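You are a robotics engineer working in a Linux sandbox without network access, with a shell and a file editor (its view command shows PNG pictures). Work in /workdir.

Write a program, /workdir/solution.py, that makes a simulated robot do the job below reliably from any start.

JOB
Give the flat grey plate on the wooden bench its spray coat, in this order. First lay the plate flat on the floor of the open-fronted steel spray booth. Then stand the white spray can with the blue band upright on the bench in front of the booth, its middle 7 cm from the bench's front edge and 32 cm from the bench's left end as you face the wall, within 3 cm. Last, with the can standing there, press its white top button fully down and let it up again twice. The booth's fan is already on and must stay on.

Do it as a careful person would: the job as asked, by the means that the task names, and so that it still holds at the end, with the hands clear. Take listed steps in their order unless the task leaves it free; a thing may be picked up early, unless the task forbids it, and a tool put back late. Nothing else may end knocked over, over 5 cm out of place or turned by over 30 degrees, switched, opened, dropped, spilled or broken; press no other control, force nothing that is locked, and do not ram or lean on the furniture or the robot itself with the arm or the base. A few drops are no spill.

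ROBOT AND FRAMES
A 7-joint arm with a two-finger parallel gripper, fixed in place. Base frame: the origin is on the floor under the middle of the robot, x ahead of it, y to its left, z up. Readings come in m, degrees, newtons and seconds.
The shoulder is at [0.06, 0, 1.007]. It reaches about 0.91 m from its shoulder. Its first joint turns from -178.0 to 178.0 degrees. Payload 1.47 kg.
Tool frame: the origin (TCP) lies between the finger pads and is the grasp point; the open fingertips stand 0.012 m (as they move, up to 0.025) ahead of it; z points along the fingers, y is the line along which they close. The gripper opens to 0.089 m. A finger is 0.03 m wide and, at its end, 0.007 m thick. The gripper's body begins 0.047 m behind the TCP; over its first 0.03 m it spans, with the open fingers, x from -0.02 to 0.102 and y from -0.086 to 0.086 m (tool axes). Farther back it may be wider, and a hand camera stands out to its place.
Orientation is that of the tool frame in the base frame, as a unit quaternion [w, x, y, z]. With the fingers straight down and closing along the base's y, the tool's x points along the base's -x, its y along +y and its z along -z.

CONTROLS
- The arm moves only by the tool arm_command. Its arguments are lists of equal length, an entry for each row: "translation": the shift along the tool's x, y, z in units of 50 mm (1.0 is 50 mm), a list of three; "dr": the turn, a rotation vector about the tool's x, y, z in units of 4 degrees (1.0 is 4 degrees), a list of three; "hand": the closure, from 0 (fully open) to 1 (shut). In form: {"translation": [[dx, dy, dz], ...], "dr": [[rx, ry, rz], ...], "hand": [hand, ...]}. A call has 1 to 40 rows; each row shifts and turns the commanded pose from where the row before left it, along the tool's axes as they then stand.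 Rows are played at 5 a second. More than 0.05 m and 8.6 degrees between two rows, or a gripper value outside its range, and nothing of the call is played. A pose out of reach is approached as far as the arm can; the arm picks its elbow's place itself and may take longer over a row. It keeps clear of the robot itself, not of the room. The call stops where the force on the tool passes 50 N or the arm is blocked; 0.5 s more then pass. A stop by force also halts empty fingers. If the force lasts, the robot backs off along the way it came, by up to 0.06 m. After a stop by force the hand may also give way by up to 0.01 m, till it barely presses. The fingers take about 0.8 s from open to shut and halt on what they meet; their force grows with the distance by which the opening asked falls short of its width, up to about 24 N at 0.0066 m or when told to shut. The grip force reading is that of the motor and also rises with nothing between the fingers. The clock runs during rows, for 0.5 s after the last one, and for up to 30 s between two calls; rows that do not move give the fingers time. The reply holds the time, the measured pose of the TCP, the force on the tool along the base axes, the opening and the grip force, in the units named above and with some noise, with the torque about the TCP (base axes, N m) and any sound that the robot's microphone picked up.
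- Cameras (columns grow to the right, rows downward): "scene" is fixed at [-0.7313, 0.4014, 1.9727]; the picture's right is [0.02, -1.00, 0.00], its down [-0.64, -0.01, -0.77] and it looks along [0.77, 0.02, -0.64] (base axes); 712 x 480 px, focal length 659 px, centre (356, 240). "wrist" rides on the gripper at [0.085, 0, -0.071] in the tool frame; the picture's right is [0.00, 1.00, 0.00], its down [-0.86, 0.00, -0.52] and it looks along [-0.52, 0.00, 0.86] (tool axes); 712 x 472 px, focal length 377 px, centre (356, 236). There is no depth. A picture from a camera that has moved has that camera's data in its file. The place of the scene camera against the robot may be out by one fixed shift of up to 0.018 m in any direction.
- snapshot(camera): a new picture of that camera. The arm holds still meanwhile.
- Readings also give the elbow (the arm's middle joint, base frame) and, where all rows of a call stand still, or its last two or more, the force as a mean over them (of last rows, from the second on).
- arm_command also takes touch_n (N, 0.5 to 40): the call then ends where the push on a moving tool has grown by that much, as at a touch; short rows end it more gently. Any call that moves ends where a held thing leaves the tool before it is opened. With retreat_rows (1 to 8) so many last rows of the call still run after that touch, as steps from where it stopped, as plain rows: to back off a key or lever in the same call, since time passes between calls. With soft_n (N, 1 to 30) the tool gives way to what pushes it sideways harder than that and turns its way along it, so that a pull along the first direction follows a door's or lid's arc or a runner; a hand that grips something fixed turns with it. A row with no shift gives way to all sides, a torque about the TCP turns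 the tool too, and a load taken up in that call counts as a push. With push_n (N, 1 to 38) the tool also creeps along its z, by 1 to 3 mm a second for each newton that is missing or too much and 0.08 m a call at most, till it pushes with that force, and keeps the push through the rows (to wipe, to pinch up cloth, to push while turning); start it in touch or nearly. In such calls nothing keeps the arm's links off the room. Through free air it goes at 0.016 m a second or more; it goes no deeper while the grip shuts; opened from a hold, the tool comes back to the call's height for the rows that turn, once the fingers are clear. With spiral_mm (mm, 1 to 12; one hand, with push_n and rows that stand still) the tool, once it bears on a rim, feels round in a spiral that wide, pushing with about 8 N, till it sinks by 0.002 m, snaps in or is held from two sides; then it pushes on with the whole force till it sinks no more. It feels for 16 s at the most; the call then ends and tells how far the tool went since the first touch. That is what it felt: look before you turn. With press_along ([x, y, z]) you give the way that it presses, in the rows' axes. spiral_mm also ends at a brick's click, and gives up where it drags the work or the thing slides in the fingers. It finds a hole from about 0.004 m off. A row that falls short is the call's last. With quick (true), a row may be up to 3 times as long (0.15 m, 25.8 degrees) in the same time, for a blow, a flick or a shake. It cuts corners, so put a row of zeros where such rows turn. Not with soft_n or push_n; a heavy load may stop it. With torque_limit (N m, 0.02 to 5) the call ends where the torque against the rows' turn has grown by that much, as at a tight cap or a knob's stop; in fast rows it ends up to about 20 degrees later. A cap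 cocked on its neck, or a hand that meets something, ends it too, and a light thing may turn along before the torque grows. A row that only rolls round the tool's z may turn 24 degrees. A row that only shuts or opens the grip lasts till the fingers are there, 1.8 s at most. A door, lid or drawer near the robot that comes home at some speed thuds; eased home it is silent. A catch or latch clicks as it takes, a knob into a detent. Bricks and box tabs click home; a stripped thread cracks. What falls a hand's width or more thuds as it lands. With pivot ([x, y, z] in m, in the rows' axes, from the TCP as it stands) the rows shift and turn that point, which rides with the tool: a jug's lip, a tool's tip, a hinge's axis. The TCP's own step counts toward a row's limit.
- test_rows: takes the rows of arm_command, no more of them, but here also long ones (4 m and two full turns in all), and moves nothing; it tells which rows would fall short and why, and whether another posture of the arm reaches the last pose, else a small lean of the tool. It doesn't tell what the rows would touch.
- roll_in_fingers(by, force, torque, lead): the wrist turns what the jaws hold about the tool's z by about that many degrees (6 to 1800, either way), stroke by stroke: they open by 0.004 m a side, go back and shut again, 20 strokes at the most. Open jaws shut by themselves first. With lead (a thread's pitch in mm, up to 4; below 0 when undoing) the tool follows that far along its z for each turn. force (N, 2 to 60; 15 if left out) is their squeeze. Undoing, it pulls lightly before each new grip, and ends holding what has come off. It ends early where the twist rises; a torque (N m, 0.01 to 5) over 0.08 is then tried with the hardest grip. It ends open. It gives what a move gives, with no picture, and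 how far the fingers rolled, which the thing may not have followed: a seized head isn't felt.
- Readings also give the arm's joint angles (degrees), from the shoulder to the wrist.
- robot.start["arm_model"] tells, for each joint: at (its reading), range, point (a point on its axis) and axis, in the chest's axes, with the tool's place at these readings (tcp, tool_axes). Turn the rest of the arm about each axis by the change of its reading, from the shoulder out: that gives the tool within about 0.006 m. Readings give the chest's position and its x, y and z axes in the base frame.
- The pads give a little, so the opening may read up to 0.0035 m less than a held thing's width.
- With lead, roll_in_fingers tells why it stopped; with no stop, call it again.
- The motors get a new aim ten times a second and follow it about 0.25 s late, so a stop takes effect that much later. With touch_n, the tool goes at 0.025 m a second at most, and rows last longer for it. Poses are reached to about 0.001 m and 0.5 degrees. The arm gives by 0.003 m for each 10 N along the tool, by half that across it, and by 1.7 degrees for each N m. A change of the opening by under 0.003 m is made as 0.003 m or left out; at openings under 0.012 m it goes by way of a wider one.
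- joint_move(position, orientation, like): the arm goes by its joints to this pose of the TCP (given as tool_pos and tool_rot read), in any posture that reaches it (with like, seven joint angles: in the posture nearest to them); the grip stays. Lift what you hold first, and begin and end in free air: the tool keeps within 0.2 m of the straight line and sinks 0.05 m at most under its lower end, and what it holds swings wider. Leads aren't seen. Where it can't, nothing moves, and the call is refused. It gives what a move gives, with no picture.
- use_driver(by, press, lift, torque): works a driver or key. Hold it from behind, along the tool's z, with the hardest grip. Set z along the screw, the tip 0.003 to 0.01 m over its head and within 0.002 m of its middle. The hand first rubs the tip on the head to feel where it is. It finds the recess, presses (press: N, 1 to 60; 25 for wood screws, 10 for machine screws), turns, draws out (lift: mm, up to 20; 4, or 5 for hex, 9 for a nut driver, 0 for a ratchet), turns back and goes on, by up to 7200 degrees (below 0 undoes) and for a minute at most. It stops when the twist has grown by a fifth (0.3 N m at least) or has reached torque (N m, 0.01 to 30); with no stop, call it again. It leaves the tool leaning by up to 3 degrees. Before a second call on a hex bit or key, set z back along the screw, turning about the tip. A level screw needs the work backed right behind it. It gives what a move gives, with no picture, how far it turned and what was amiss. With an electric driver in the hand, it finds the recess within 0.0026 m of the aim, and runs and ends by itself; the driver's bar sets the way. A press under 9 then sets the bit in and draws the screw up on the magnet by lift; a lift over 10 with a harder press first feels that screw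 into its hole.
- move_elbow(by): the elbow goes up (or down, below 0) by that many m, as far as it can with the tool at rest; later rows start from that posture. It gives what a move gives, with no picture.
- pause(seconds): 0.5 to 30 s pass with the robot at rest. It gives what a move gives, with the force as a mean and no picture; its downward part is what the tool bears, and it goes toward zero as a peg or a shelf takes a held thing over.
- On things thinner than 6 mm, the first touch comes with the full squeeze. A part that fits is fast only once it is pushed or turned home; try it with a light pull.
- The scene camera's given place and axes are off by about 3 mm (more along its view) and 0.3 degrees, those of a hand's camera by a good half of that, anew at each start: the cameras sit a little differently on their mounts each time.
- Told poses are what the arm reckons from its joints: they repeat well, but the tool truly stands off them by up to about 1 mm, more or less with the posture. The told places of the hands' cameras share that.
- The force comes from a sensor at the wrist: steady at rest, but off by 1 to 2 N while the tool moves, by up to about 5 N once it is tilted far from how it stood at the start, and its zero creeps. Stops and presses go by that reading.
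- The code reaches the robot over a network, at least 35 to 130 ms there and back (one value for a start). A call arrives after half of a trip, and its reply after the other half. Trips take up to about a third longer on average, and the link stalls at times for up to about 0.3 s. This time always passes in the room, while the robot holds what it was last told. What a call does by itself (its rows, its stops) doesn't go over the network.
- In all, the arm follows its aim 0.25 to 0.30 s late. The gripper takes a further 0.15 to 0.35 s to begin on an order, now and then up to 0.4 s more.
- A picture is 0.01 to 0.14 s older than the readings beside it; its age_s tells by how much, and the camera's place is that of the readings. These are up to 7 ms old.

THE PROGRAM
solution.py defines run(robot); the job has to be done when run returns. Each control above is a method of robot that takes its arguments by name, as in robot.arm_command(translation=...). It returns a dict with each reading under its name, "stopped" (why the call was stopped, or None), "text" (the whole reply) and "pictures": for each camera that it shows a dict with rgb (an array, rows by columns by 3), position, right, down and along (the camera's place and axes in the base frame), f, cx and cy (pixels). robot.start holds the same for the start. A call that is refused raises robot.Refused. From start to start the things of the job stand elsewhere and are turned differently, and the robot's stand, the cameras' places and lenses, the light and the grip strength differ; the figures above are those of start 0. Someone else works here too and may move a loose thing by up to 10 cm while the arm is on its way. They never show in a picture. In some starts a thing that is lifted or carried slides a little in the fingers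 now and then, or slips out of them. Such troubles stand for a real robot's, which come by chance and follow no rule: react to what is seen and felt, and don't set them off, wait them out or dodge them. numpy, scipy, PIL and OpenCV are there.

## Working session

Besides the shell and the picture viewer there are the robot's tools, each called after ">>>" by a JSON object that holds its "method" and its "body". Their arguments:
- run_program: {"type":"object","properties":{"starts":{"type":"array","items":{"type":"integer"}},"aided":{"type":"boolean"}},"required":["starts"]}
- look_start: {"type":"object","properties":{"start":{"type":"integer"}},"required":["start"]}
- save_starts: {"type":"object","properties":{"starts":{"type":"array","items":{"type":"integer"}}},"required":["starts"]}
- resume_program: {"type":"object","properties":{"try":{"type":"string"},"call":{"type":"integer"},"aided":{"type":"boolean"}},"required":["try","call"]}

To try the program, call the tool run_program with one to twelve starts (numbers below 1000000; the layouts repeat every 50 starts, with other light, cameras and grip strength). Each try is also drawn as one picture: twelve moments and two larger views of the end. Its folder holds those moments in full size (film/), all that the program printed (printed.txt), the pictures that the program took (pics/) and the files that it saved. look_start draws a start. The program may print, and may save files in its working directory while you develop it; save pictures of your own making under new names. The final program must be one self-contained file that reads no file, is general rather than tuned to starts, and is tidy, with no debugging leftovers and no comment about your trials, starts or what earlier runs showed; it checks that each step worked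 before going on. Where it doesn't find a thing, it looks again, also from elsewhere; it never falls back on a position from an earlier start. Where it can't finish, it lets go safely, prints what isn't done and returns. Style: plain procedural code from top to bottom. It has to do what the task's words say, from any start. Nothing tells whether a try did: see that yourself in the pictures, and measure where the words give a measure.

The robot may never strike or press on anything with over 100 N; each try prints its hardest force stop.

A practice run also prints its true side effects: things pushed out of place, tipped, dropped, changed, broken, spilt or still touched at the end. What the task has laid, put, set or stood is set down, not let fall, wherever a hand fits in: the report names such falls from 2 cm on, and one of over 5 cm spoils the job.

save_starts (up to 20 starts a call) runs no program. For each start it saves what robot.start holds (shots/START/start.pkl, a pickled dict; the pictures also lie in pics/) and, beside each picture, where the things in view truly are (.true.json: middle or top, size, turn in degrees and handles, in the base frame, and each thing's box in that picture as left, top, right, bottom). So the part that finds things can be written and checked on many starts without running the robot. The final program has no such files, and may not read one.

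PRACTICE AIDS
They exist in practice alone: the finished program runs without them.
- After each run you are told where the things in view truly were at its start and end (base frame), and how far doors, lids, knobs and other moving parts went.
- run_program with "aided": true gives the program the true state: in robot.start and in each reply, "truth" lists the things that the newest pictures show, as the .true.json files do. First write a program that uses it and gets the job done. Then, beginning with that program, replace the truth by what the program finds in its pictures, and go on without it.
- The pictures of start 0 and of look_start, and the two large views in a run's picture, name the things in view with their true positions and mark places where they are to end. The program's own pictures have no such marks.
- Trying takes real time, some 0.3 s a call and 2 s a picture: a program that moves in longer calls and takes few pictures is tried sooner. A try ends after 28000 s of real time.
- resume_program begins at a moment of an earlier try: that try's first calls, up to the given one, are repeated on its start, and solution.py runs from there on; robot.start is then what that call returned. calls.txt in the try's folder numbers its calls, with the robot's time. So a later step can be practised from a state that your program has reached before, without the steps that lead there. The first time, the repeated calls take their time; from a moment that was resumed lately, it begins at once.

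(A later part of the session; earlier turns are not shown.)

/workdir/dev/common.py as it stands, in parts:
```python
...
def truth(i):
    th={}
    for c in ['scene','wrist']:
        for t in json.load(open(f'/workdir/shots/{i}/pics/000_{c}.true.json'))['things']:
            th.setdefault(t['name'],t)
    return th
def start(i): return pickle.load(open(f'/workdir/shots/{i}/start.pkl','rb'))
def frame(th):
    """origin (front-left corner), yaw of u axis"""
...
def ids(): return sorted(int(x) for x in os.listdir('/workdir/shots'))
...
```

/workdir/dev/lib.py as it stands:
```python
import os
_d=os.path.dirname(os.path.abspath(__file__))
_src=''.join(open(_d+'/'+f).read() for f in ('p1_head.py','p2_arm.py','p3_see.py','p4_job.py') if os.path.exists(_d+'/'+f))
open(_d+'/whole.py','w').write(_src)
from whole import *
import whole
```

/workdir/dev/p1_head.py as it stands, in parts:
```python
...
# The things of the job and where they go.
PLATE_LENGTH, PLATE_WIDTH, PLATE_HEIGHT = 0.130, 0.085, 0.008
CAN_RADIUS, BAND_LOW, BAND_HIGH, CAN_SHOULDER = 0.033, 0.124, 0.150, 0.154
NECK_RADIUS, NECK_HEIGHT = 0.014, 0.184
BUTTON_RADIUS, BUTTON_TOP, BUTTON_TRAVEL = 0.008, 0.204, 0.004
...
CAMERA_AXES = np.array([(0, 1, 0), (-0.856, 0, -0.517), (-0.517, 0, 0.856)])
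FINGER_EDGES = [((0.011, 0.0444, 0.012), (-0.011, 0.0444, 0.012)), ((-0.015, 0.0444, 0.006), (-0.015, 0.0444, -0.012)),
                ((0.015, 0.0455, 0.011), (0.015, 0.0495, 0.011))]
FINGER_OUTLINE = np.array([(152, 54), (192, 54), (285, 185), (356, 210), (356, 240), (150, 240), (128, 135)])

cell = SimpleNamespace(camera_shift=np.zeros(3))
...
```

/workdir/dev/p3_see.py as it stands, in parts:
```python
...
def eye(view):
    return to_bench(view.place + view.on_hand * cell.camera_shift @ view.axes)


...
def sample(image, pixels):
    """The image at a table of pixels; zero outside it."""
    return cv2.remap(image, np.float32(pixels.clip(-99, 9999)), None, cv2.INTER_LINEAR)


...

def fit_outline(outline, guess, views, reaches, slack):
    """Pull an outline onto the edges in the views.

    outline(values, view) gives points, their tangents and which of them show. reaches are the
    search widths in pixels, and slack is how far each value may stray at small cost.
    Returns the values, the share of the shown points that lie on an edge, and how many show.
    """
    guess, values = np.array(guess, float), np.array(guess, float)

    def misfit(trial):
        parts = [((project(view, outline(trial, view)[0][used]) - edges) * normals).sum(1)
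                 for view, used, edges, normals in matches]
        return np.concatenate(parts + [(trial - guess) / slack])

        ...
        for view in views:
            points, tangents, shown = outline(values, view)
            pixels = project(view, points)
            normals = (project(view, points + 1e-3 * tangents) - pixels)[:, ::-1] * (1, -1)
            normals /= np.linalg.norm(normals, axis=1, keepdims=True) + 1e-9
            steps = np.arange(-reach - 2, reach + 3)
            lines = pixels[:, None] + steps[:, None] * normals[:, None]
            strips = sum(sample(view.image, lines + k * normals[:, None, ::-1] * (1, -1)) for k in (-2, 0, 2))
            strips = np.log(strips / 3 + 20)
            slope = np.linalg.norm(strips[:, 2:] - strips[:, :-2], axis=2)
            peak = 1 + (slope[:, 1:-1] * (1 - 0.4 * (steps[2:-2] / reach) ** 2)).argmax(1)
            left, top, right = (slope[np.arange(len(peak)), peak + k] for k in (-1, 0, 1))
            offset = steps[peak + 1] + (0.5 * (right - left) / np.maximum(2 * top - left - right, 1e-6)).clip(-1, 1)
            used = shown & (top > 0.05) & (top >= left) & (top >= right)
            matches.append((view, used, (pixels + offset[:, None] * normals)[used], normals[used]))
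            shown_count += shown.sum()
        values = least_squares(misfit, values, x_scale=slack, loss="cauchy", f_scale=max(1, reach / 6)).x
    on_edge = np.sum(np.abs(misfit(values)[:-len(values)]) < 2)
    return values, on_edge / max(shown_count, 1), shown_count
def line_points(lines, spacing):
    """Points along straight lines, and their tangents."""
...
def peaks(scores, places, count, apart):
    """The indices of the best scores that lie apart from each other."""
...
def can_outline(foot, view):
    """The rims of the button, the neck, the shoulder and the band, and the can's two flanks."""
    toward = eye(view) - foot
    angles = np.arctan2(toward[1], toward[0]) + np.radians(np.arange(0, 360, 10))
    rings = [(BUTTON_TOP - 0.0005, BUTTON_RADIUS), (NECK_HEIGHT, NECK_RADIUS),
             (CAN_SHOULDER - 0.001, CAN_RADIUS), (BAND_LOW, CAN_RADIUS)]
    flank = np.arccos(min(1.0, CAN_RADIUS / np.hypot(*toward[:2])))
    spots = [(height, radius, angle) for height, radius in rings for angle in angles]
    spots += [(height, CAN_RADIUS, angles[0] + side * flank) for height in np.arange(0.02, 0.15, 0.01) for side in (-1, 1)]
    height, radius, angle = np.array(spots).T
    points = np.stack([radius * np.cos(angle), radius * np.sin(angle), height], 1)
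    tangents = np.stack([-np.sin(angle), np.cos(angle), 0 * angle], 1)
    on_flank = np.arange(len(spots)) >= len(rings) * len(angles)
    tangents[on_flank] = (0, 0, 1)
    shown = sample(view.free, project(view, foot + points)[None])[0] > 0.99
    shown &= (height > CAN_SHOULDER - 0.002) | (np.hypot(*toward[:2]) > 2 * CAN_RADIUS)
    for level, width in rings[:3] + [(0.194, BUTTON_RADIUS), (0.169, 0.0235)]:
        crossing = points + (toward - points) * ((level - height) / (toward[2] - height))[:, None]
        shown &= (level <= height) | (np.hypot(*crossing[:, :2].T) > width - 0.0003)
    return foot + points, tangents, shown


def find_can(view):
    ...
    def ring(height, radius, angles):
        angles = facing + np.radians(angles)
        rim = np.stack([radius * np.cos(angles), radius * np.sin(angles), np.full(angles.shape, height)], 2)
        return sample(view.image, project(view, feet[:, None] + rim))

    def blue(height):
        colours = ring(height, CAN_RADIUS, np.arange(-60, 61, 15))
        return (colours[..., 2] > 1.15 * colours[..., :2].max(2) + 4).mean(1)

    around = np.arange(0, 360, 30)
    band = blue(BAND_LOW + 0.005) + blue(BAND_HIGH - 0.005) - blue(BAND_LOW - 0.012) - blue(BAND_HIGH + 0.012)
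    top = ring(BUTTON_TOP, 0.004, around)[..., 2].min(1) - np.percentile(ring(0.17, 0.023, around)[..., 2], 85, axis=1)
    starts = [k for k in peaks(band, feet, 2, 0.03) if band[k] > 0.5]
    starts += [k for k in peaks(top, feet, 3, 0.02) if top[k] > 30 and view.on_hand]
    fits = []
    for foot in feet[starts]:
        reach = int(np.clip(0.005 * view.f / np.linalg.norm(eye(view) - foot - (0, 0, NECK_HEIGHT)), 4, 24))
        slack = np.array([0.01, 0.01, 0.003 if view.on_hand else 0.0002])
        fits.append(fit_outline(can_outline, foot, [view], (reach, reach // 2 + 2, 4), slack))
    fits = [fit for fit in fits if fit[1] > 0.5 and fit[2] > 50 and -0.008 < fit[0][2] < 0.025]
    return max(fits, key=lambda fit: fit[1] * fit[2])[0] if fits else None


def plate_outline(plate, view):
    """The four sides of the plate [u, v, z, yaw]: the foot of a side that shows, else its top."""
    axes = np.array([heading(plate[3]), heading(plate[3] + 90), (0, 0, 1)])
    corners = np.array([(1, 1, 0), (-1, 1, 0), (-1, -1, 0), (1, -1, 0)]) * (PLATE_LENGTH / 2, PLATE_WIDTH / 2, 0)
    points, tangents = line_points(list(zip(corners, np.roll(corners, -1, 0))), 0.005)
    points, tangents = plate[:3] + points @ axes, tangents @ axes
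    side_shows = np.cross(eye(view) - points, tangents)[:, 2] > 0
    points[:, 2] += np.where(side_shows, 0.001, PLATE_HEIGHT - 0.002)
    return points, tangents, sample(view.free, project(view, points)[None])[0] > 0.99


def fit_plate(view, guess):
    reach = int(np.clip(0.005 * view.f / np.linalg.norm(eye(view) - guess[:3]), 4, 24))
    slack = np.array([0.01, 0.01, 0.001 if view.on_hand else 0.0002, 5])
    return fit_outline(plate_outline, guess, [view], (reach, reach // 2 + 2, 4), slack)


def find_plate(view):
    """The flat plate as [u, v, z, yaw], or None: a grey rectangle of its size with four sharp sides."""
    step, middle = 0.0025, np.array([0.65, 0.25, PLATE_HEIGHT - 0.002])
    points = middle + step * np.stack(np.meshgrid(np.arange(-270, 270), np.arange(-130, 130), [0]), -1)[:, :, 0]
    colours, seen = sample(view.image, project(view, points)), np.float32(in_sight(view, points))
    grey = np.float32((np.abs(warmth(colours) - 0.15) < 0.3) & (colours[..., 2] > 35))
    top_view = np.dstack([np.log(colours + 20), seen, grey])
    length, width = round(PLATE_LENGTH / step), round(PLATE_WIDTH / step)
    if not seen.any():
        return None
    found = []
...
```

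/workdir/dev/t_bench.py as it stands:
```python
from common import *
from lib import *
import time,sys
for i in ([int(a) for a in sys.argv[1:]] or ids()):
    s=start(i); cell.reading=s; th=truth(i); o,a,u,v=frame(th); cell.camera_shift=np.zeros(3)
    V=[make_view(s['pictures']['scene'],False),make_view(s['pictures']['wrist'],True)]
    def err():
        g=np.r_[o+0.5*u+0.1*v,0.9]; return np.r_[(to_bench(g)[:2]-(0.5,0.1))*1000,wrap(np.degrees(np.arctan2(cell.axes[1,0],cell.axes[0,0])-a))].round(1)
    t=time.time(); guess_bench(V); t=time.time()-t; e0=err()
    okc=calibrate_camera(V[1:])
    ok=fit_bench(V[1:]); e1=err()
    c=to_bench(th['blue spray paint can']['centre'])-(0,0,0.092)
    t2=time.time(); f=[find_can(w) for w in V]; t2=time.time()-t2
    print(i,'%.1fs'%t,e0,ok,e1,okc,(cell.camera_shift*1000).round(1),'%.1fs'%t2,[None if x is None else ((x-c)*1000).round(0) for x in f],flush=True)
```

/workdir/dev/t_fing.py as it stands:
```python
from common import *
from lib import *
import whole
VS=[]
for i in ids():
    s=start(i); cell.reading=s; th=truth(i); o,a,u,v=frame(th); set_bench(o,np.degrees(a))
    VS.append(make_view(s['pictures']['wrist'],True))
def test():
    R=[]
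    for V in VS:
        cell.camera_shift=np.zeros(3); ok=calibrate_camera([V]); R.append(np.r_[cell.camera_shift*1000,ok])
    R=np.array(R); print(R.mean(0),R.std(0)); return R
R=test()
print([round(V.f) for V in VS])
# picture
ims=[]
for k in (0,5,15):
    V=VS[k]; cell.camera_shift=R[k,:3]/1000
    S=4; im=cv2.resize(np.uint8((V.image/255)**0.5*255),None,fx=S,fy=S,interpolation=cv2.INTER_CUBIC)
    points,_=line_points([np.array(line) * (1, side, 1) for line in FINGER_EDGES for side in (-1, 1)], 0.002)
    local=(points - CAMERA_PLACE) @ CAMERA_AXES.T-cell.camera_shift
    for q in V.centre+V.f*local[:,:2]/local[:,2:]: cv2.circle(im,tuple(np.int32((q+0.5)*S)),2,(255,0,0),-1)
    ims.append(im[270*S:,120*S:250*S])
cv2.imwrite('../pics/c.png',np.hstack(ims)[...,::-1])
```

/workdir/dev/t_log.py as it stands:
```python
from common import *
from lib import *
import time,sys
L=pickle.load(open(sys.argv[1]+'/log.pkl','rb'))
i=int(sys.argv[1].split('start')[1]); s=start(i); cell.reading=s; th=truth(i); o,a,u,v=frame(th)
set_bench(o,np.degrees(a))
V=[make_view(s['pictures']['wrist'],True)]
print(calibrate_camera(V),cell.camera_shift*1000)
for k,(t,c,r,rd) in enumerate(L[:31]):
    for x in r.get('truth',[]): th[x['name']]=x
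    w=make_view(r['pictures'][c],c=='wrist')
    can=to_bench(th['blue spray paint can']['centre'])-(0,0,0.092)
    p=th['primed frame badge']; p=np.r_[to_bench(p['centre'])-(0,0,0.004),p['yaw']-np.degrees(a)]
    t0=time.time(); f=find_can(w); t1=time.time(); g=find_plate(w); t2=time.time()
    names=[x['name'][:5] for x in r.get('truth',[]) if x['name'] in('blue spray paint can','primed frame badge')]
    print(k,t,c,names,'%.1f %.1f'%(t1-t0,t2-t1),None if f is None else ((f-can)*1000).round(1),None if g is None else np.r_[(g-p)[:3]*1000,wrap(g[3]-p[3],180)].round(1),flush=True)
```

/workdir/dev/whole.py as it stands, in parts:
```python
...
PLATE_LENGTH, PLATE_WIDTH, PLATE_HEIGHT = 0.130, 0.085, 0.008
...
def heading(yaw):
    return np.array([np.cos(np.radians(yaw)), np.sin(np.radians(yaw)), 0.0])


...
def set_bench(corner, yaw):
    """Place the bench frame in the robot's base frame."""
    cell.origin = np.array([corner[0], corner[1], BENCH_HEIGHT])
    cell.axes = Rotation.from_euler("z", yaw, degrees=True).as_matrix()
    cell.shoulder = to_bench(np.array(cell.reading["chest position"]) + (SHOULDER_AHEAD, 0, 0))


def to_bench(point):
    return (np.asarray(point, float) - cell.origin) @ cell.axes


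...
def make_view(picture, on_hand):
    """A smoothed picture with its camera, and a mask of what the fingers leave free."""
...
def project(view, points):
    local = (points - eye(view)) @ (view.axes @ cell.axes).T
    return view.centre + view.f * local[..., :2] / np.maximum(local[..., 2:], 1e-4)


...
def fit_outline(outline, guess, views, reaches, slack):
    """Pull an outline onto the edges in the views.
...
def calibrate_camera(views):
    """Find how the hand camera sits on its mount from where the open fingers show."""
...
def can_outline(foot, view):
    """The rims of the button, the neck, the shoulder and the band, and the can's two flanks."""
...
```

View /workdir/pics/c.png

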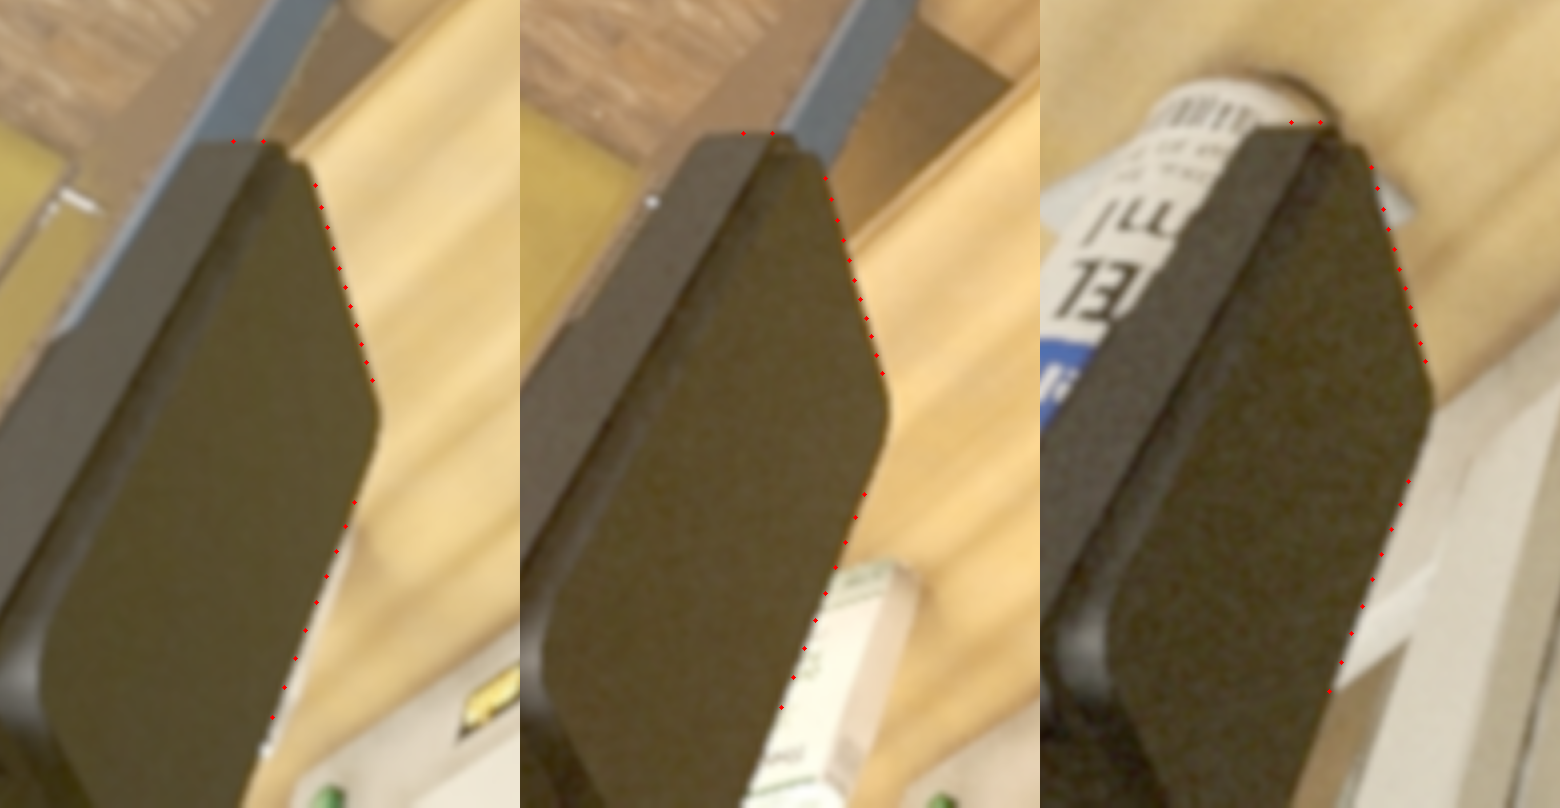

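```bash
cd /workdir/dev; python - <<'E'
import re
s=open('p1_head.py').read()
s=s.replace("""FINGER_EDGES = [((0.011, 0.0444, 0.012), (-0.011, 0.0444, 0.012)), ((-0.015, 0.0444, 0.006), (-0.015, 0.0444, -0.012)),
                ((0.015, 0.0455, 0.011), (0.015, 0.0495, 0.011))]""","""FINGER_EDGES = [((0.011, 0.0453, 0.012), (-0.011, 0.0453, 0.012)), ((-0.015, 0.0453, 0.006), (-0.015, 0.0453, -0.012)),
                ((0.0146, 0.048, 0.011), (0.0146, 0.052, 0.011))]""")
s=s.replace("PLATE_LENGTH, PLATE_WIDTH, PLATE_HEIGHT = 0.130, 0.085, 0.008","PLATE_LENGTH, PLATE_WIDTH, PLATE_HEIGHT, PLATE_BEVEL = 0.130, 0.085, 0.008, 0.003")
open('p1_head.py','w').write(s)
s=open('p3_see.py').read()
s=s.replace("points[:, 2] += np.where(side_shows, 0.001, PLATE_HEIGHT - 0.002)","points[:, 2] += np.where(side_shows, PLATE_BEVEL, PLATE_HEIGHT - PLATE_BEVEL)")
s=s.replace("np.array([0.65, 0.25, PLATE_HEIGHT - 0.002])","np.array([0.65, 0.25, PLATE_HEIGHT / 2])")
open('p3_see.py','w').write(s)
E
python t_fing.py; python t_log.py ../runs/004_start15 | grep -v "None None"; cat lay.py; python lay.py; python - <<'E'
from common import *
import collections
print(collections.Counter(n for i in ids() for n in truth(i)))
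E
```

```text
[-0.0407 -0.8891  0.0256  1.    ] [1.0305 0.9226 2.1612 0.    ]
[377, 377, 377, 377, 377, 377, 377, 377, 377, 377, 377, 377, 377, 377, 377, 377, 377, 377, 377, 377, 377, 377, 377, 377, 377, 377, 377, 377, 377, 377]
True [-1.1473 -0.6996  1.01  ]
1 can_pre wrist ['prime', 'blue '] 0.1 0.4 [0.2 0.3 1.9] [ 1.2 -0.3 -3.7  1. ]
9 can_back wrist ['prime', 'blue '] 0.0 0.3 [-0.1 -0.3  1.7] None
10 plate_hover wrist ['prime', 'blue '] 0.0 0.3 None [ 2.9 -1.6 -4.1  0.1]
11 plate_low wrist ['prime', 'blue '] 0.0 0.2 None [ 3.1 -1.6 -1.8  0.2]
13 plate_shut wrist ['prime', 'blue '] 0.0 0.2 None [ 0.3 -0.8 -1.5  0.2]
14 plate_lift wrist ['prime', 'blue '] 0.0 0.2 None [ 1.   2.1 -8.8  0.1]
15 plate_lift scene ['prime', 'blue '] 0.1 0.9 [ 30.5 -12.4   4. ] None
17 plate_open wrist ['prime', 'blue '] 0.0 0.2 None [ 0.  -0.1 -1.8  0.5]
18 plate_up wrist ['prime', 'blue '] 0.0 0.2 None [ 1.7 -2.8 -2.7  0.5]
19 plate_up2 wrist ['prime', 'blue '] 0.0 0.2 None [ 0.9 -0.7 -2.4  0.6]
20 can_pre wrist ['prime', 'blue '] 0.0 0.3 [-0.2 -0.2  1.9] None
25 can_lift scene ['prime', 'blue '] 0.1 0.9 None [13.2 -7.8 -0.   0.9]
28 can_back wrist ['prime', 'blue '] 0.0 0.4 [ 0.7 -0.7  2.9] None
29 press_over wrist ['prime', 'blue '] 0.1 0.5 [-0.5  0.  -0.5] [ 7.4 -1.2 -6.6  0.5]
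30 press_shut wrist ['prime', 'blue '] 0.1 0.5 [-0.3 -0.1 -0.7] [ 7.5 -1.4 -6.7  0.3]
from common import *
np.set_printoptions(precision=3,suppress=True)
for i in ids():
    th=truth(i); s=start(i); o,a,u,v=frame(th)
    B=lambda p: np.array([(np.array(p[:2])-o)@u,(np.array(p[:2])-o)@v])
    p=th['primed frame badge']; c=th['blue spray paint can']
    print(i,'yaw',round(np.degrees(a)),'sh',B([0.06,0]),'tcp',B(s['tool_pos']),s['tool_pos'][2],'plate',B(p['centre']),(p['yaw']-round(np.degrees(a)))%180,'can',B(c['centre']),'r %.2f'%np.hypot(c['centre'][0]-.06,c['centre'][1]),'cam',B(s['pictures']['scene']['position']), [ (n,B(t['centre'])) for n,t in th.items() if 'gauze' in n], B(th['paint bench top']['top']) if 'paint bench top' in th else '')
0 yaw -45 sh [ 0.613 -0.288] tcp [ 0.419 -0.048] 1.2737 plate [0.538 0.061] 133.0 can [0.494 0.074] r 0.38 cam [-0.231 -0.563] [] 
1 yaw -45 sh [ 0.612 -0.238] tcp [0.446 0.016] 1.2742 plate [0.866 0.161] 81.0 can [0.882 0.117] r 0.45 cam [ 1.21  -0.563] [] [0.65  0.305]
2 yaw 0 sh [ 0.28 -0.28] tcp [ 0.535 -0.091] 1.2741 plate [0.655 0.115] 50.0 can [0.647 0.07 ] r 0.51 cam [ 0.749 -0.618] [] [0.65  0.305]
3 yaw -45 sh [ 0.563 -0.238] tcp [0.501 0.041] 1.2994 plate [0.849 0.159] 85.0 can [0.869 0.117] r 0.47 cam [ 1.081 -0.344] [] [0.65  0.306]
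4 yaw -45 sh [ 0.362 -0.238] tcp [0.377 0.092] 1.3073 plate [0.812 0.055] 66.0 can [0.817 0.009] r 0.52 cam [ 0.895 -0.498] [] [0.65  0.305]
5 yaw -45 sh [ 0.612 -0.338] tcp [ 0.44  -0.088] 1.2735 plate [0.717 0.107] 144.0 can [0.672 0.113] r 0.45 cam [ 0.989 -0.293] [] [0.65  0.305]
6 yaw -90 sh [ 0.57 -0.22] tcp [0.716 0.078] 1.2741 plate [0.705 0.122] 109.0 can [0.67  0.152] r 0.39 cam [-0.161 -0.219] [] [0.65  0.305]
7 yaw -45 sh [ 0.512 -0.288] tcp [ 0.726 -0.139] 1.2742 plate [0.995 0.109] 113.0 can [0.959 0.137] r 0.62 cam [ 0.998 -0.662] [] [0.65  0.305]
8 yaw -90 sh [ 0.57 -0.27] tcp [ 0.439 -0.038] 1.3281 plate [1.067 0.115] 150.0 can [1.021 0.115] r 0.59 cam [ 1.252 -0.407] [] [0.65  0.305]
9 yaw -135 sh [ 0.527 -0.238] tcp [ 0.387 -0.016] 1.2737 plate [0.833 0.069] 155.0 can [0.879 0.074] r 0.47 cam [ 1.153 -0.477] [] [0.65  0.305]
10 yaw -135 sh [ 0.528 -0.288] tcp [ 0.623 -0.014] 1.3081 plate [0.729 0.165] 170.0 can [0.686 0.149] r 0.46 cam [ 1.018 -0.384] [] [0.651 0.305]
11 yaw -45 sh [ 0.462 -0.238] tcp [0.477 0.072] 1.2743 plate [0.84  0.121] 135.0 can [0.884 0.108] r 0.55 cam [ 1.179 -0.704] [] [0.65  0.305]
12 yaw -90 sh [ 0.37 -0.27] tcp [ 0.312 -0.015] 1.2739 plate [0.819 0.048] 23.0 can [0.847 0.085] r 0.59 cam [ 1.165 -0.611] [] [0.65  0.305]
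13 yaw -45 sh [ 0.563 -0.238] tcp [0.372 0.004] 1.3172 plate [0.769 0.158] 59.0 can [0.768 0.113] r 0.41 cam [-0.242 -0.336] [] 
14 yaw -45 sh [ 0.613 -0.288] tcp [0.508 0.056] 1.2736 plate [0.621 0.112] 87.0 can [0.599 0.153] r 0.44 cam [ 0.906 -0.234] [] [0.651 0.305]
15 yaw -45 sh [ 0.462 -0.238] tcp [0.458 0.084] 1.2739 plate [0.91  0.109] 166.0 can [0.867 0.096] r 0.52 cam [ 1.046 -0.339] [] [0.65  0.305]
16 yaw -45 sh [ 0.613 -0.288] tcp [ 0.856 -0.051] 1.2741 plate [0.756 0.084] 68.0 can [0.763 0.038] r 0.36 cam [-0.18  -0.279] [('box of gauze pads', array([1.109, 0.12 ]))] [0.651 0.305]
17 yaw -45 sh [ 0.563 -0.338] tcp [ 0.626 -0.025] 1.2734 plate [0.628 0.056] 60.0 can [0.628 0.009] r 0.35 cam [-0.456 -0.538] [] [0.65  0.304]
18 yaw -45 sh [ 0.613 -0.288] tcp [ 0.416 -0.05 ] 1.2741 plate [0.565 0.076] 163.0 can [0.61  0.086] r 0.37 cam [-0.185 -0.361] [] 
19 yaw -45 sh [ 0.563 -0.238] tcp [ 0.344 -0.012] 1.2954 plate [0.488 0.109] 172.0 can [0.53  0.126] r 0.36 cam [-0.283 -0.175] [] 
20 yaw -135 sh [ 0.328 -0.287] tcp [ 0.301 -0.016] 1.2739 plate [0.735 0.041] 168.0 can [0.691 0.028] r 0.48 cam [0.682 0.061] [] [0.65  0.306]
21 yaw -45 sh [ 0.463 -0.237] tcp [ 0.631 -0.038] 1.2737 plate [0.663 0.225] 4.0 can [0.702 0.251] r 0.54 cam [ 1.237 -0.097] [] [0.65  0.305]
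22 yaw -45 sh [ 0.613 -0.288] tcp [ 0.564 -0.01 ] 1.2741 plate [0.691 0.233] 169.0 can [0.647 0.219] r 0.51 cam [ 1.114 -0.375] [] [0.651 0.305]
23 yaw -90 sh [ 0.57 -0.27] tcp [ 0.308 -0.146] 1.3217 plate [0.512 0.095] 28.0 can [0.487 0.056] r 0.34 cam [-0.382 -0.501] [] 
24 yaw -45 sh [ 0.462 -0.238] tcp [ 0.578 -0.002] 1.2738 plate [0.84  0.104] 124.0 can [0.882 0.084] r 0.53 cam [ 1.037 -0.276] [] [0.65  0.305]
25 yaw 0 sh [ 0.38 -0.28] tcp [ 0.635 -0.223] 1.274 plate [1.014 0.055] 173.0 can [0.971 0.037] r 0.67 cam [ 0.724 -0.912] [] [0.65  0.305]
26 yaw -90 sh [ 0.52 -0.32] tcp [ 0.536 -0.06 ] 1.3041 plate [0.656 0.146] 84.0 can [0.637 0.188] r 0.52 cam [ 1.067 -0.331] [] [0.65  0.305]
27 yaw -45 sh [ 0.562 -0.288] tcp [ 0.383 -0.04 ] 1.2739 plate [0.799 0.173] 85.0 can [0.819 0.134] r 0.49 cam [ 1.065 -0.37 ] [] [0.65  0.305]
28 yaw -45 sh [ 0.412 -0.288] tcp [ 0.463 -0.023] 1.2733 plate [0.657 0.156] 72.0 can [0.647 0.202] r 0.54 cam [ 0.8   -0.487] [] [0.65  0.305]
29 yaw -45 sh [ 0.462 -0.238] tcp [ 0.605 -0.018] 1.3294 plate [0.762 0.171] 63.0 can [0.764 0.125] r 0.47 cam [ 1.168 -0.923] [] [0.65  0.305]
Counter({'primed frame badge': 30, 'blue spray paint can': 30, 'spray booth floor': 29, 'spray can button': 29, 'paint bench top': 25, 'spray booth fan switch': 22, 'drying cabinet door': 2, 'box of gauze pads': 1})
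```

```bash
cd /workdir/dev; sed -i 's/((0.0146, 0.048, 0.011), (0.0146, 0.052, 0.011))/((0.0158, 0.048, 0.011), (0.0158, 0.052, 0.011))/' p1_head.py; python t_fing.py | head -1
cat > t_can.py <<'E'
from common import *
from lib import *
import time,sys,whole
L=pickle.load(open(sys.argv[1]+'/log.pkl','rb'))
i=int(sys.argv[1].split('start')[1]); s=start(i); cell.reading=s; th=truth(i); o,a,u,v=frame(th)
set_bench(o,np.degrees(a))
V=[make_view(s['pictures']['wrist'],True)]
print(calibrate_camera(V),cell.camera_shift*1000)
ims=[]
for k in sys.argv[2:]:
    t,c,r,rd=L[int(k)]
    for x in r.get('truth',[]): th[x['name']]=x
    w=make_view(r['pictures'][c],c=='wrist')
    can=to_bench(th['blue spray paint can']['centre'])-(0,0,0.092)
    f=fit_outline(can_outline, can, [w], (20,12,4), np.array([0.01,0.01,0.003])); print(t,(f[0]-can)*1000,f[1:])
    S=2; im=cv2.resize(r['pictures'][c]['rgb'],None,fx=S,fy=S,interpolation=cv2.INTER_CUBIC)
    P,_,sh=can_outline(f[0],w)
    for q in project(w,P[sh]): cv2.circle(im,tuple(np.int32((q+0.5)*S)),2,(255,0,0),-1)
    ims.append(im[:,170*S:550*S])
cv2.imwrite('../pics/c.png',np.hstack(ims)[...,::-1])
E
python t_can.py ../runs/004_start15 2 3
```

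```text
[-0.0286 -1.1132 -0.004   1.    ] [1.039  0.8795 2.1495 0.    ]
True [-1.1624 -1.0721  0.947 ]
can_near [-0.0261  0.539   3.5674] (np.float64(0.37962962962962965), np.int64(108))
can_at [0.4078 1.3535 0.3432] (np.float64(0.578125), np.int64(64))
```

View /workdir/pics/c.png

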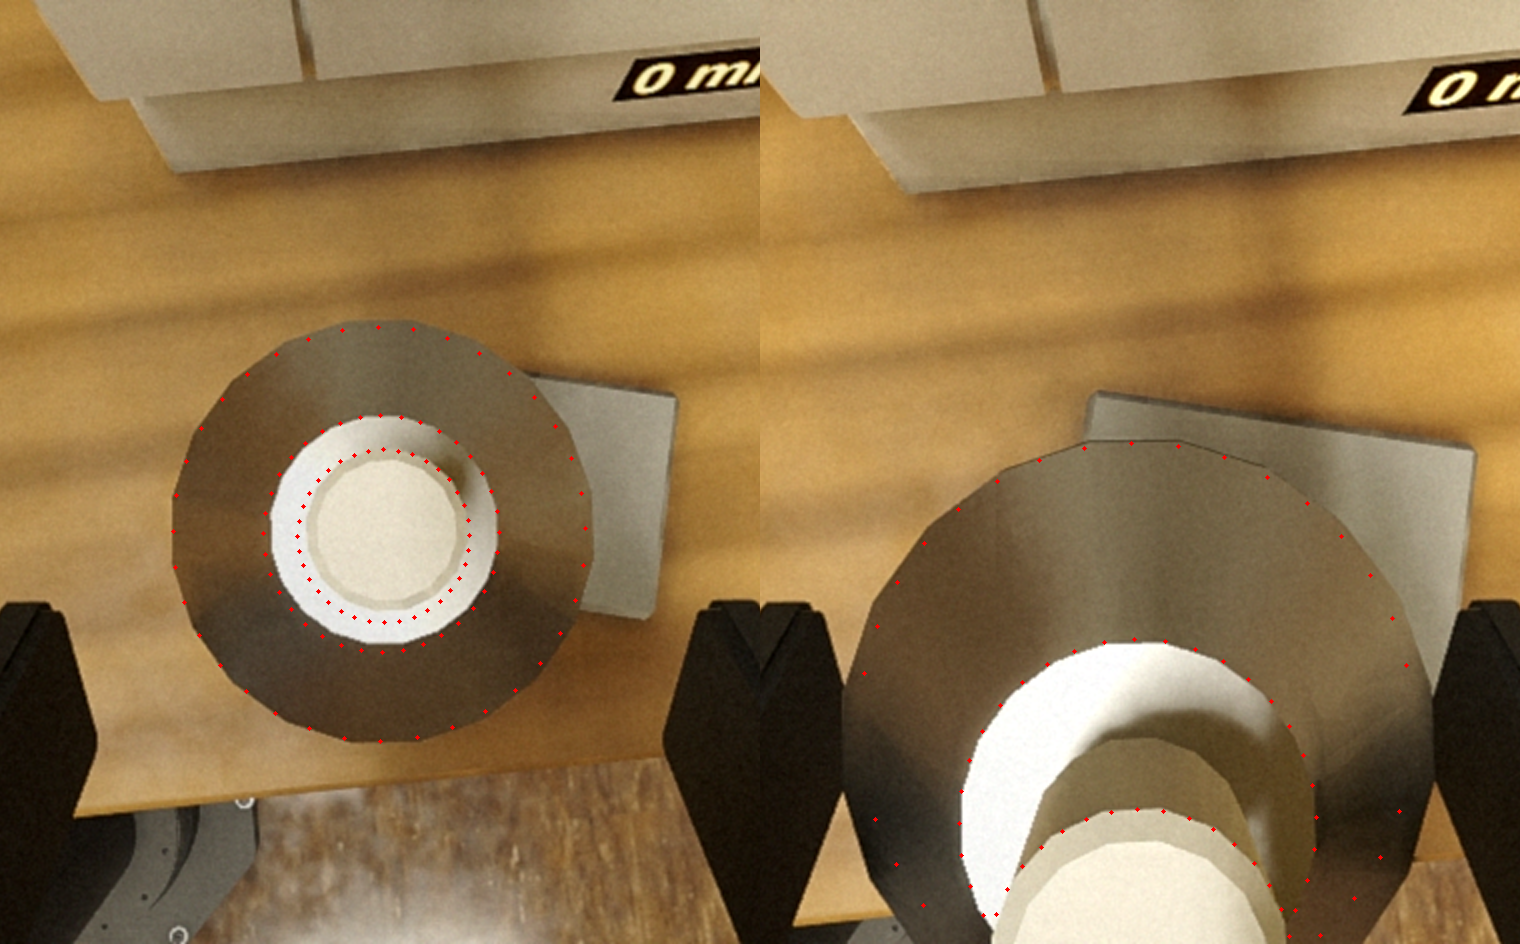

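```bash
cd /workdir/dev; python - <<'E'
import re
s=open('p1_head.py').read()
a=s.index("FINGER_EDGES = ["); b=s.index("FINGER_OUTLINE")
s=s[:a]+"""FINGER_EDGES = [((0.012, 0.0444, 0.010), (-0.010, 0.0444, 0.010)),
                ((-0.0137, 0.0444, 0.004), (-0.0137, 0.0444, -0.014)),
                ((0.016, 0.047, 0.009), (0.016, 0.051, 0.009))]
"""+s[b:]
s=s.replace("0.033, 0.124, 0.150, 0.154","0.033, 0.124, 0.150, 0.161")
open('p1_head.py','w').write(s)
s=open('p3_see.py').read()
s=s.replace("rings = [(BUTTON_TOP - 0.0005, BUTTON_RADIUS), (NECK_HEIGHT, NECK_RADIUS),\n             (CAN_SHOULDER - 0.001, CAN_RADIUS), (BAND_LOW, CAN_RADIUS)]","rings = [(BUTTON_TOP - 0.001, BUTTON_RADIUS), (NECK_HEIGHT, NECK_RADIUS),\n             (CAN_SHOULDER, CAN_RADIUS), (BAND_LOW, CAN_RADIUS)]")
s=s.replace("(0.169, 0.0235)","(0.1725, 0.0235)").replace("ring(0.17, 0.023, around)","ring(0.172, 0.024, around)")
open('p3_see.py','w').write(s)
E
python t_fing.py | head -1;python t_log.py ../runs/004_start15 | grep -v "None None"; python t_bench.py
```

```text
[-0.0296 -0.1346  0.0788  1.    ] [1.0146 0.8734 2.1076 0.    ]
True [-1.1483 -0.0989  0.9961]
1 can_pre wrist ['prime', 'blue '] 0.1 0.3 [ 0.2  0.3 -0.3] None
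9 can_back wrist ['prime', 'blue '] 0.0 0.2 [ 0.  -0.4  0.2] None
10 plate_hover wrist ['prime', 'blue '] 0.0 0.2 None [ 3.4 -1.8 -3.9  0.1]
11 plate_low wrist ['prime', 'blue '] 0.0 0.2 None [ 3.7 -1.7 -1.6  0.2]
12 plate_touch wrist ['prime', 'blue '] 0.0 0.2 None [-9.8  1.8 -1.   0.2]
13 plate_shut wrist ['prime', 'blue '] 0.0 0.2 None [ 0.8 -0.9 -1.3  0.2]
14 plate_lift wrist ['prime', 'blue '] 0.0 0.2 None [ 1.5  1.9 -8.5  0.1]
15 plate_lift scene ['prime', 'blue '] 0.1 0.7 [ 32.2 -13.5   4. ] None
17 plate_open wrist ['prime', 'blue '] 0.0 0.2 None [ 0.2 -0.6 -1.6  0.5]
18 plate_up wrist ['prime', 'blue '] 0.0 0.2 None [ 2.  -3.3 -2.4  0.5]
19 plate_up2 wrist ['prime', 'blue '] 0.0 0.2 None [ 1.2 -1.2 -2.2  0.6]
20 can_pre wrist ['prime', 'blue '] 0.0 0.3 [-0.1 -0.3  0.2] None
25 can_lift scene ['prime', 'blue '] 0.1 0.7 None [13.2 -7.8 -0.   0.9]
28 can_back wrist ['prime', 'blue '] 0.0 0.4 [ 0.8 -0.7  0.9] None
29 press_over wrist ['prime', 'blue '] 0.1 0.4 [-0.  -0.3 -0.2] [ 7.6 -1.5 -6.1  0.5]
30 press_shut wrist ['prime', 'blue '] 0.1 0.4 [ 0.2 -0.4 -0.4] [ 8.  -1.7 -6.4  0.3]
0 0.5s [ 1.9 -1.  -0.8] True [ 0.6 -1.3  0. ] True [-0.5 -1.2  2.2] 0.2s [array([-2., -3., -4.]), array([ 1.,  1., -1.])]
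1 0.5s [2.  0.5 0. ] True [ 2.5  0.3 -0.3] True [-0.6  0.2 -1.4] 0.2s [array([-1., -3., -4.]), None]
2 0.5s [ 1.4  7.5 -0.7] True [ 1.2 -1.7 -0.3] True [-0.4 -1.2 -3.2] 0.2s [array([ -1., -10.,  -4.]), array([ 3.,  2., -3.])]
3 0.5s [ 0.9  0.4 -0.1] True [ 1.5 -1.4 -0.2] True [2.3 0.1 1.4] 0.2s [array([-2., -2., -4.]), None]
4 0.5s [ 2.  -0.3 -0.1] True [ 3.5 -0.  -0.2] True [ 0.4 -0.1 -0.4] 0.2s [array([ 5., -7., -4.]), array([ 5., -0., -3.])]
5 0.5s [ 1. -6.  0.] True [2.3 1.6 0.2] True [ 0.4 -0.8  1.8] 0.2s [array([ 0., -2., -4.]), array([ 5.,  3., -5.])]
6 0.5s [-2.1  6.9  0. ] True [ 1.1  1.1 -0.2] True [-0.4  0.5  1.1] 0.2s [array([-7., -5., -4.]), array([ 0., -0., -0.])]
7 0.5s [ 6.6 -0.2  0. ] True [ 5.7  4.  -0.6] True [-1.6  0.4  0. ] 0.3s [array([-1., -9., -4.]), array([ 2.,  5., -5.])]
8 0.6s [ 7.1 -1.1 -1.5] True [ 0.4  0.4 -0.1] True [-1.2 -1.3  1.2] 0.2s [array([  4., -11.,  -4.]), None]
9 0.6s [ 5.1 -1.  -0.8] True [-2.  -4.1  0.8] True [-0.5  0.7  4.4] 0.2s [array([ 4., -8., -4.]), None]
10 0.6s [ 3.3  0.1 -0.7] True [ 1.  -0.4 -0.2] True [ 0.5 -1.6 -4.9] 0.2s [array([ 6., -4., -4.]), array([ 0.,  1., -0.])]
11 0.6s [ 8.8  6.9 -0.7] True [ 2.5  0.3 -0.2] True [1.8 0.6 0. ] 0.2s [array([ -0., -12.,  -4.]), None]
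12 0.5s [ 1.5  2.5 -0.7] True [-1.   2.7 -0.3] True [ 0.4 -1.  -2.1] 0.2s [array([ 4.,  3., -4.]), None]
13 0.5s [ 2.3 -0.3 -0.7] True [ 4.6  2.8 -0.2] True [ 0.5  0.8 -1.8] 0.2s [array([ 9.,  7., -4.]), None]
14 0.5s [ 9.2 -2.5 -1.5] True [ 1.1 -0.  -0.3] True [-1.6  0.2 -3.2] 0.2s [array([-0., -1., -4.]), array([-1., -1.,  1.])]
15 0.6s [ 5.9 -0.4  0. ] True [ 1.9 -0.9  0. ] True [-1.1 -0.1  1. ] 0.4s [array([ 8., -7., -4.]), None]
16 0.5s [ 0.7 -6.4 -0.1] True [-0.7  2.4  0.2] True [-0.8 -1.1 -2.2] 0.2s [array([-1.,  8., -4.]), array([ 0.,  0., -2.])]
17 0.6s [ 0.8  0.8 -0.1] True [ 0.   1.5 -0. ] True [-0.3  0.6  1.2] 0.2s [array([-11.,  -7.,  -4.]), array([-0., -0., -2.])]
18 0.6s [ 5.2 -0.4  0. ] True [ 2.6 -0.1  0. ] True [ 0.1  0.8 -0.8] 0.3s [array([-10.,   4.,  -4.]), array([ 4.,  4., -5.])]
19 0.6s [-6.5  0.2  0. ] True [-1.7  1.3 -0.3] True [1.9 0.9 0.6] 0.3s [array([ 3.,  1., -4.]), array([ 6.,  2., -4.])]
20 0.6s [ 4.4 -4.9 -0.7] True [-1.5 -4.2  0.4] True [-0.6  0.6 -1.2] 0.1s [None, None]
21 0.6s [ 0.6  0.8 -0.8] True [-0.2  1.2 -0.1] True [ 0.5 -1.1  0.8] 0.2s [None, None]
22 0.6s [ 1.9  5.  -0.8] True [ 0.2 -0.4 -0.1] True [ 1.7  0.8 -0.1] 0.3s [array([ 10., -13.,  -4.]), array([ 2.,  3., -2.])]
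23 0.6s [-5.6 -6.  -0.7] True [-4.4  6.5  0.8] True [-0.  -1.  -2.1] 0.3s [array([-6., -3., -4.]), None]
24 0.6s [ 7.4 -0.6 -0.1] True [ 1.4 -0.5 -0.1] True [0.2 0.4 0.8] 0.2s [None, None]
25 0.6s [ -2.  -17.   -1.5] True [1.  1.1 0.2] True [ 0.9 -1.4  2.9] 0.3s [array([ 7., -4., -4.]), None]
26 0.6s [-0.9  0.9 -0.8] True [ 1.9 -0.3  0.2] True [ 0.1 -0.9  0.7] 0.3s [array([ 7., -6., -4.]), array([ 4.,  6., -4.])]
27 0.6s [ 7.7 -1.  -0.8] True [ 3.2 -0.4 -0.1] True [-1.2 -0.8  0.6] 0.3s [array([ 4., -5., -4.]), None]
28 0.6s [ 0.  -0.5  0. ] True [ 5.4  0.5 -0. ] True [0.  1.8 4.7] 0.3s [array([ 5., -7., -4.]), array([ 5.,  4., -5.])]
29 0.6s [ 3.5 -4.9 -1.4] True [ 5.6 -2.4 -0. ] True [-1.5 -0.   0.5] 0.3s [array([ 12., -40.,  -4.]), array([ 2.,  4., -4.])]
```

```bash
cd /workdir/dev; python t_can.py ../runs/004_start15 1 2 3 21 22 29; python - <<'E'
s=open('p3_see.py').read()
a=s.index("def plate_outline"); b=s.index("def fit_plate")
s=s[:a]+'''def plate_outline(plate, view):
    """The four bevelled sides of the plate [u, v, z, yaw], each where it stands out farthest in the view."""
    axes = np.array([heading(plate[3]), heading(plate[3] + 90), (0, 0, 1)])
    corners = np.array([(1, 1, 0), (-1, 1, 0), (-1, -1, 0), (1, -1, 0)]) * (PLATE_LENGTH / 2, PLATE_WIDTH / 2, 0)
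    points, tangents = line_points(list(zip(corners, np.roll(corners, -1, 0))), 0.005)
    points, tangents = plate[:3] + points @ axes, tangents @ axes
    inward = np.cross((0, 0, 1), tangents)
    insets = np.array([1, 0, 0, 1]) * PLATE_BEVEL
    heights = np.array([0, PLATE_BEVEL, PLATE_HEIGHT - PLATE_BEVEL, PLATE_HEIGHT])
    toward = eye(view) - points
    outermost = (((toward * inward).sum(1, keepdims=True) - insets) / (toward[:, 2:] - heights)).argmax(1)
    points += insets[outermost, None] * inward + heights[outermost, None] * (0, 0, 1)
    return points, tangents, sample(view.free, project(view, points)[None])[0] > 0.99


'''+s[b:]
s=s.replace("""            strips = np.log(strips / 3 + 20)
""","""            strips = np.log(strips / 3 + 20)
            strips += tint * (strips - strips.mean(2, keepdims=True))
""")
s=s.replace("def fit_outline(outline, guess, views, reaches, slack):","def fit_outline(outline, guess, views, reaches, slack, tint=0):")
s=s.replace("    search widths in pixels, and slack is how far each value may stray at small cost.\n","    search widths in pixels, slack is how far each value may stray at small cost, and tint\n    gives edges of colour that much more weight than edges of brightness.\n")
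s=s.replace("return fit_outline(plate_outline, guess, [view], (reach, reach // 2 + 2, 4), slack)","return fit_outline(plate_outline, guess, [view], (reach, reach // 2 + 2, 4), slack, tint=2)")
open('p3_see.py','w').write(s)
E
python t_log.py ../runs/004_start15 | grep -v "None None"
```

```text
True [-1.1483 -0.0989  0.9961]
can_pre [0.1754 0.1927 0.1051] (np.float64(0.8349514563106796), np.int64(103))
can_near [ 0.3208  0.087  -0.7767] (np.float64(0.9074074074074074), np.int64(108))
can_at [ 0.2973  0.0793 -0.2962] (np.float64(0.85), np.int64(60))
can_near [-0.3143 -0.0721 -1.4083] (np.float64(0.9166666666666666), np.int64(108))
can_at [-0.2252 -0.0629 -0.2238] (np.float64(0.7966101694915254), np.int64(59))
press_over [-0.0564 -0.2795 -0.1731] (np.float64(0.8461538461538461), np.int64(143))
True [-1.1483 -0.0989  0.9961]
1 can_pre wrist ['prime', 'blue '] 0.1 0.5 [ 0.2  0.3 -0.3] [ 0.5 -1.3  0.1  1.1]
9 can_back wrist ['prime', 'blue '] 0.0 0.3 [ 0.  -0.4  0.2] None
10 plate_hover wrist ['prime', 'blue '] 0.0 0.3 None [ 0.6 -0.1  0.9  0.2]
11 plate_low wrist ['prime', 'blue '] 0.0 0.2 None [ 0.6 -0.1  0.6  0.2]
13 plate_shut wrist ['prime', 'blue '] 0.0 0.2 None [ 0.8 -0.2  0.5  0.3]
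15 plate_lift scene ['prime', 'blue '] 0.2 0.9 [ 32.2 -13.5   4. ] None
17 plate_open wrist ['prime', 'blue '] 0.0 0.2 None [ 0.2 -0.5 -1.6  0.5]
18 plate_up wrist ['prime', 'blue '] 0.0 0.3 None [ 2.  -3.2 -2.5  0.5]
19 plate_up2 wrist ['prime', 'blue '] 0.0 0.3 None [0.3 0.5 0.6 0.6]
20 can_pre wrist ['prime', 'blue '] 0.0 0.4 [-0.1 -0.3  0.2] None
25 can_lift scene ['prime', 'blue '] 0.1 0.9 None [14.7 -7.9 -0.   0.2]
28 can_back wrist ['prime', 'blue '] 0.0 0.4 [ 0.8 -0.7  0.9] None
29 press_over wrist ['prime', 'blue '] 0.1 0.6 [-0.  -0.3 -0.2] [ 3.9 -1.1 -1.7  0.7]
30 press_shut wrist ['prime', 'blue '] 0.1 0.5 [ 0.2 -0.4 -0.4] [ 5.8 -1.5 -3.9  0.5]
```

```bash
cd /workdir/dev; python - <<'E'
s=open('p3_see.py').read()
old=s[s.index("    top = ring(BUTTON_TOP, 0.004"):s.index("    starts = [k for k in peaks(band")]
new='''    white = np.minimum(ring(BUTTON_TOP, 0.003, around), ring(NECK_HEIGHT, 0.01, around))[..., 2]
    top = np.log(white + 30).mean(1) - np.log(ring(0.178, 0.019, around)[..., 2] + 30).mean(1)
'''
s=s.replace(old,new).replace("if top[k] > 30 and view.on_hand","if top[k] > 0.25 and view.on_hand")
open('p3_see.py','w').write(s)
E
python t_log.py ../runs/004_start15 | grep -v "None None"; python t_bench.py | cut -d']' -f4- | tr '\n' ';'
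```

```text
True [-1.1483 -0.0989  0.9961]
1 can_pre wrist ['prime', 'blue '] 0.1 0.5 [ 0.2  0.3 -0.2] [ 0.5 -1.3  0.1  1.1]
3 can_at wrist ['prime', 'blue '] 0.1 0.4 [ 0.3  0.  -0.6] None
5 can_lift wrist ['prime', 'blue '] 0.0 0.3 [-0.3 -0.2 -0.3] None
7 can_carried wrist ['prime', 'blue '] 0.0 0.3 [ 0.   0.2 -0.1] None
8 can_open wrist ['prime', 'blue '] 0.1 0.3 [-0.1 -0.2 -0.4] None
9 can_back wrist ['prime', 'blue '] 0.1 0.3 [ 0.  -0.4  0.2] None
10 plate_hover wrist ['prime', 'blue '] 0.0 0.3 None [ 0.6 -0.1  0.9  0.2]
11 plate_low wrist ['prime', 'blue '] 0.0 0.2 None [ 0.6 -0.1  0.6  0.2]
13 plate_shut wrist ['prime', 'blue '] 0.0 0.2 None [ 0.8 -0.2  0.5  0.3]
15 plate_lift scene ['prime', 'blue '] 0.2 1.1 [ 32.2 -13.5   4. ] None
17 plate_open wrist ['prime', 'blue '] 0.0 0.3 None [ 0.2 -0.5 -1.6  0.5]
18 plate_up wrist ['prime', 'blue '] 0.0 0.3 None [ 2.  -3.2 -2.5  0.5]
19 plate_up2 wrist ['prime', 'blue '] 0.0 0.3 None [0.3 0.5 0.6 0.6]
20 can_pre wrist ['prime', 'blue '] 0.1 0.4 [-0.1 -0.3  0.2] None
21 can_near wrist ['prime', 'blue '] 0.1 0.4 [-0.3 -0.1 -1.1] None
22 can_at wrist ['prime', 'blue '] 0.0 0.3 [-0.2 -0.1 -0.1] None
23 can_shut wrist ['prime', 'blue '] 0.1 0.3 [ 0.4  0.  -0.2] None
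24 can_lift wrist ['prime', 'blue '] 0.1 0.4 [-0.1  0.  -0.8] None
25 can_lift scene ['prime', 'blue '] 0.1 1.0 None [14.7 -7.9 -0.   0.2]
27 can_open wrist ['prime', 'blue '] 0.0 0.3 [ 0.1 -0.3 -0.2] None
28 can_back wrist ['prime', 'blue '] 0.1 0.4 [ 0.8 -0.7  0.9] None
29 press_over wrist ['prime', 'blue '] 0.1 0.6 [ 0.  -0.3 -0.4] [ 3.9 -1.1 -1.7  0.7]
30 press_shut wrist ['prime', 'blue '] 0.1 0.6 [ 0.1 -0.4 -0.3] [ 5.8 -1.5 -3.9  0.5]
 0.3s [array([-2., -3., -4.]), array([ 1.,  1., -1.])]; 0.3s [array([-1., -3., -4.]), None]; 0.3s [array([ -1., -10.,  -4.]), array([ 3.,  2., -3.])]; 0.3s [array([-2., -2., -4.]), None]; 0.3s [array([ 5., -7., -4.]), array([ 5., -0., -3.])]; 0.3s [array([ 0., -2., -4.]), array([ 5.,  3., -5.])]; 0.3s [array([-7., -5., -4.]), array([ 0., -0., -0.])]; 0.4s [array([-1., -9., -4.]), array([ 2.,  5., -5.])]; 0.3s [array([  4., -11.,  -4.]), None]; 0.3s [array([ 4., -8., -4.]), None]; 0.4s [array([ 6., -4., -4.]), array([ 0.,  1., -0.])]; 0.6s [array([ -0., -12.,  -4.]), None]; 0.2s [array([ 4.,  3., -4.]), None]; 0.3s [array([ 9.,  7., -4.]), None]; 0.3s [array([-0., -1., -4.]), array([-0., -1.,  1.])]; 0.4s [array([ 8., -7., -4.]), None]; 0.3s [array([-1.,  8., -4.]), array([ 0.,  0., -2.])]; 0.3s [array([-11.,  -7.,  -4.]), array([-0., -0., -2.])]; 0.4s [array([-10.,   4.,  -4.]), array([ 4.,  4., -5.])]; 0.4s [array([ 3.,  1., -4.]), array([ 6.,  2., -4.])]; 0.2s [None, None]; 0.2s [None, None]; 0.4s [array([ 10., -13.,  -4.]), array([ 2.,  3., -2.])]; 0.3s [array([-6., -3., -4.]), None]; 0.3s [None, None]; 0.3s [array([ 7., -4., -4.]), None]; 0.4s [array([ 7., -6., -4.]), array([ 4.,  6., -4.])]; 0.3s [array([ 4., -5., -4.]), None]; 0.4s [array([ 5., -7., -4.]), array([ 5.,  4., -5.])]; 0.3s [array([ 12., -40.,  -4.]), array([ 2.,  4.,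 -4.])];
```

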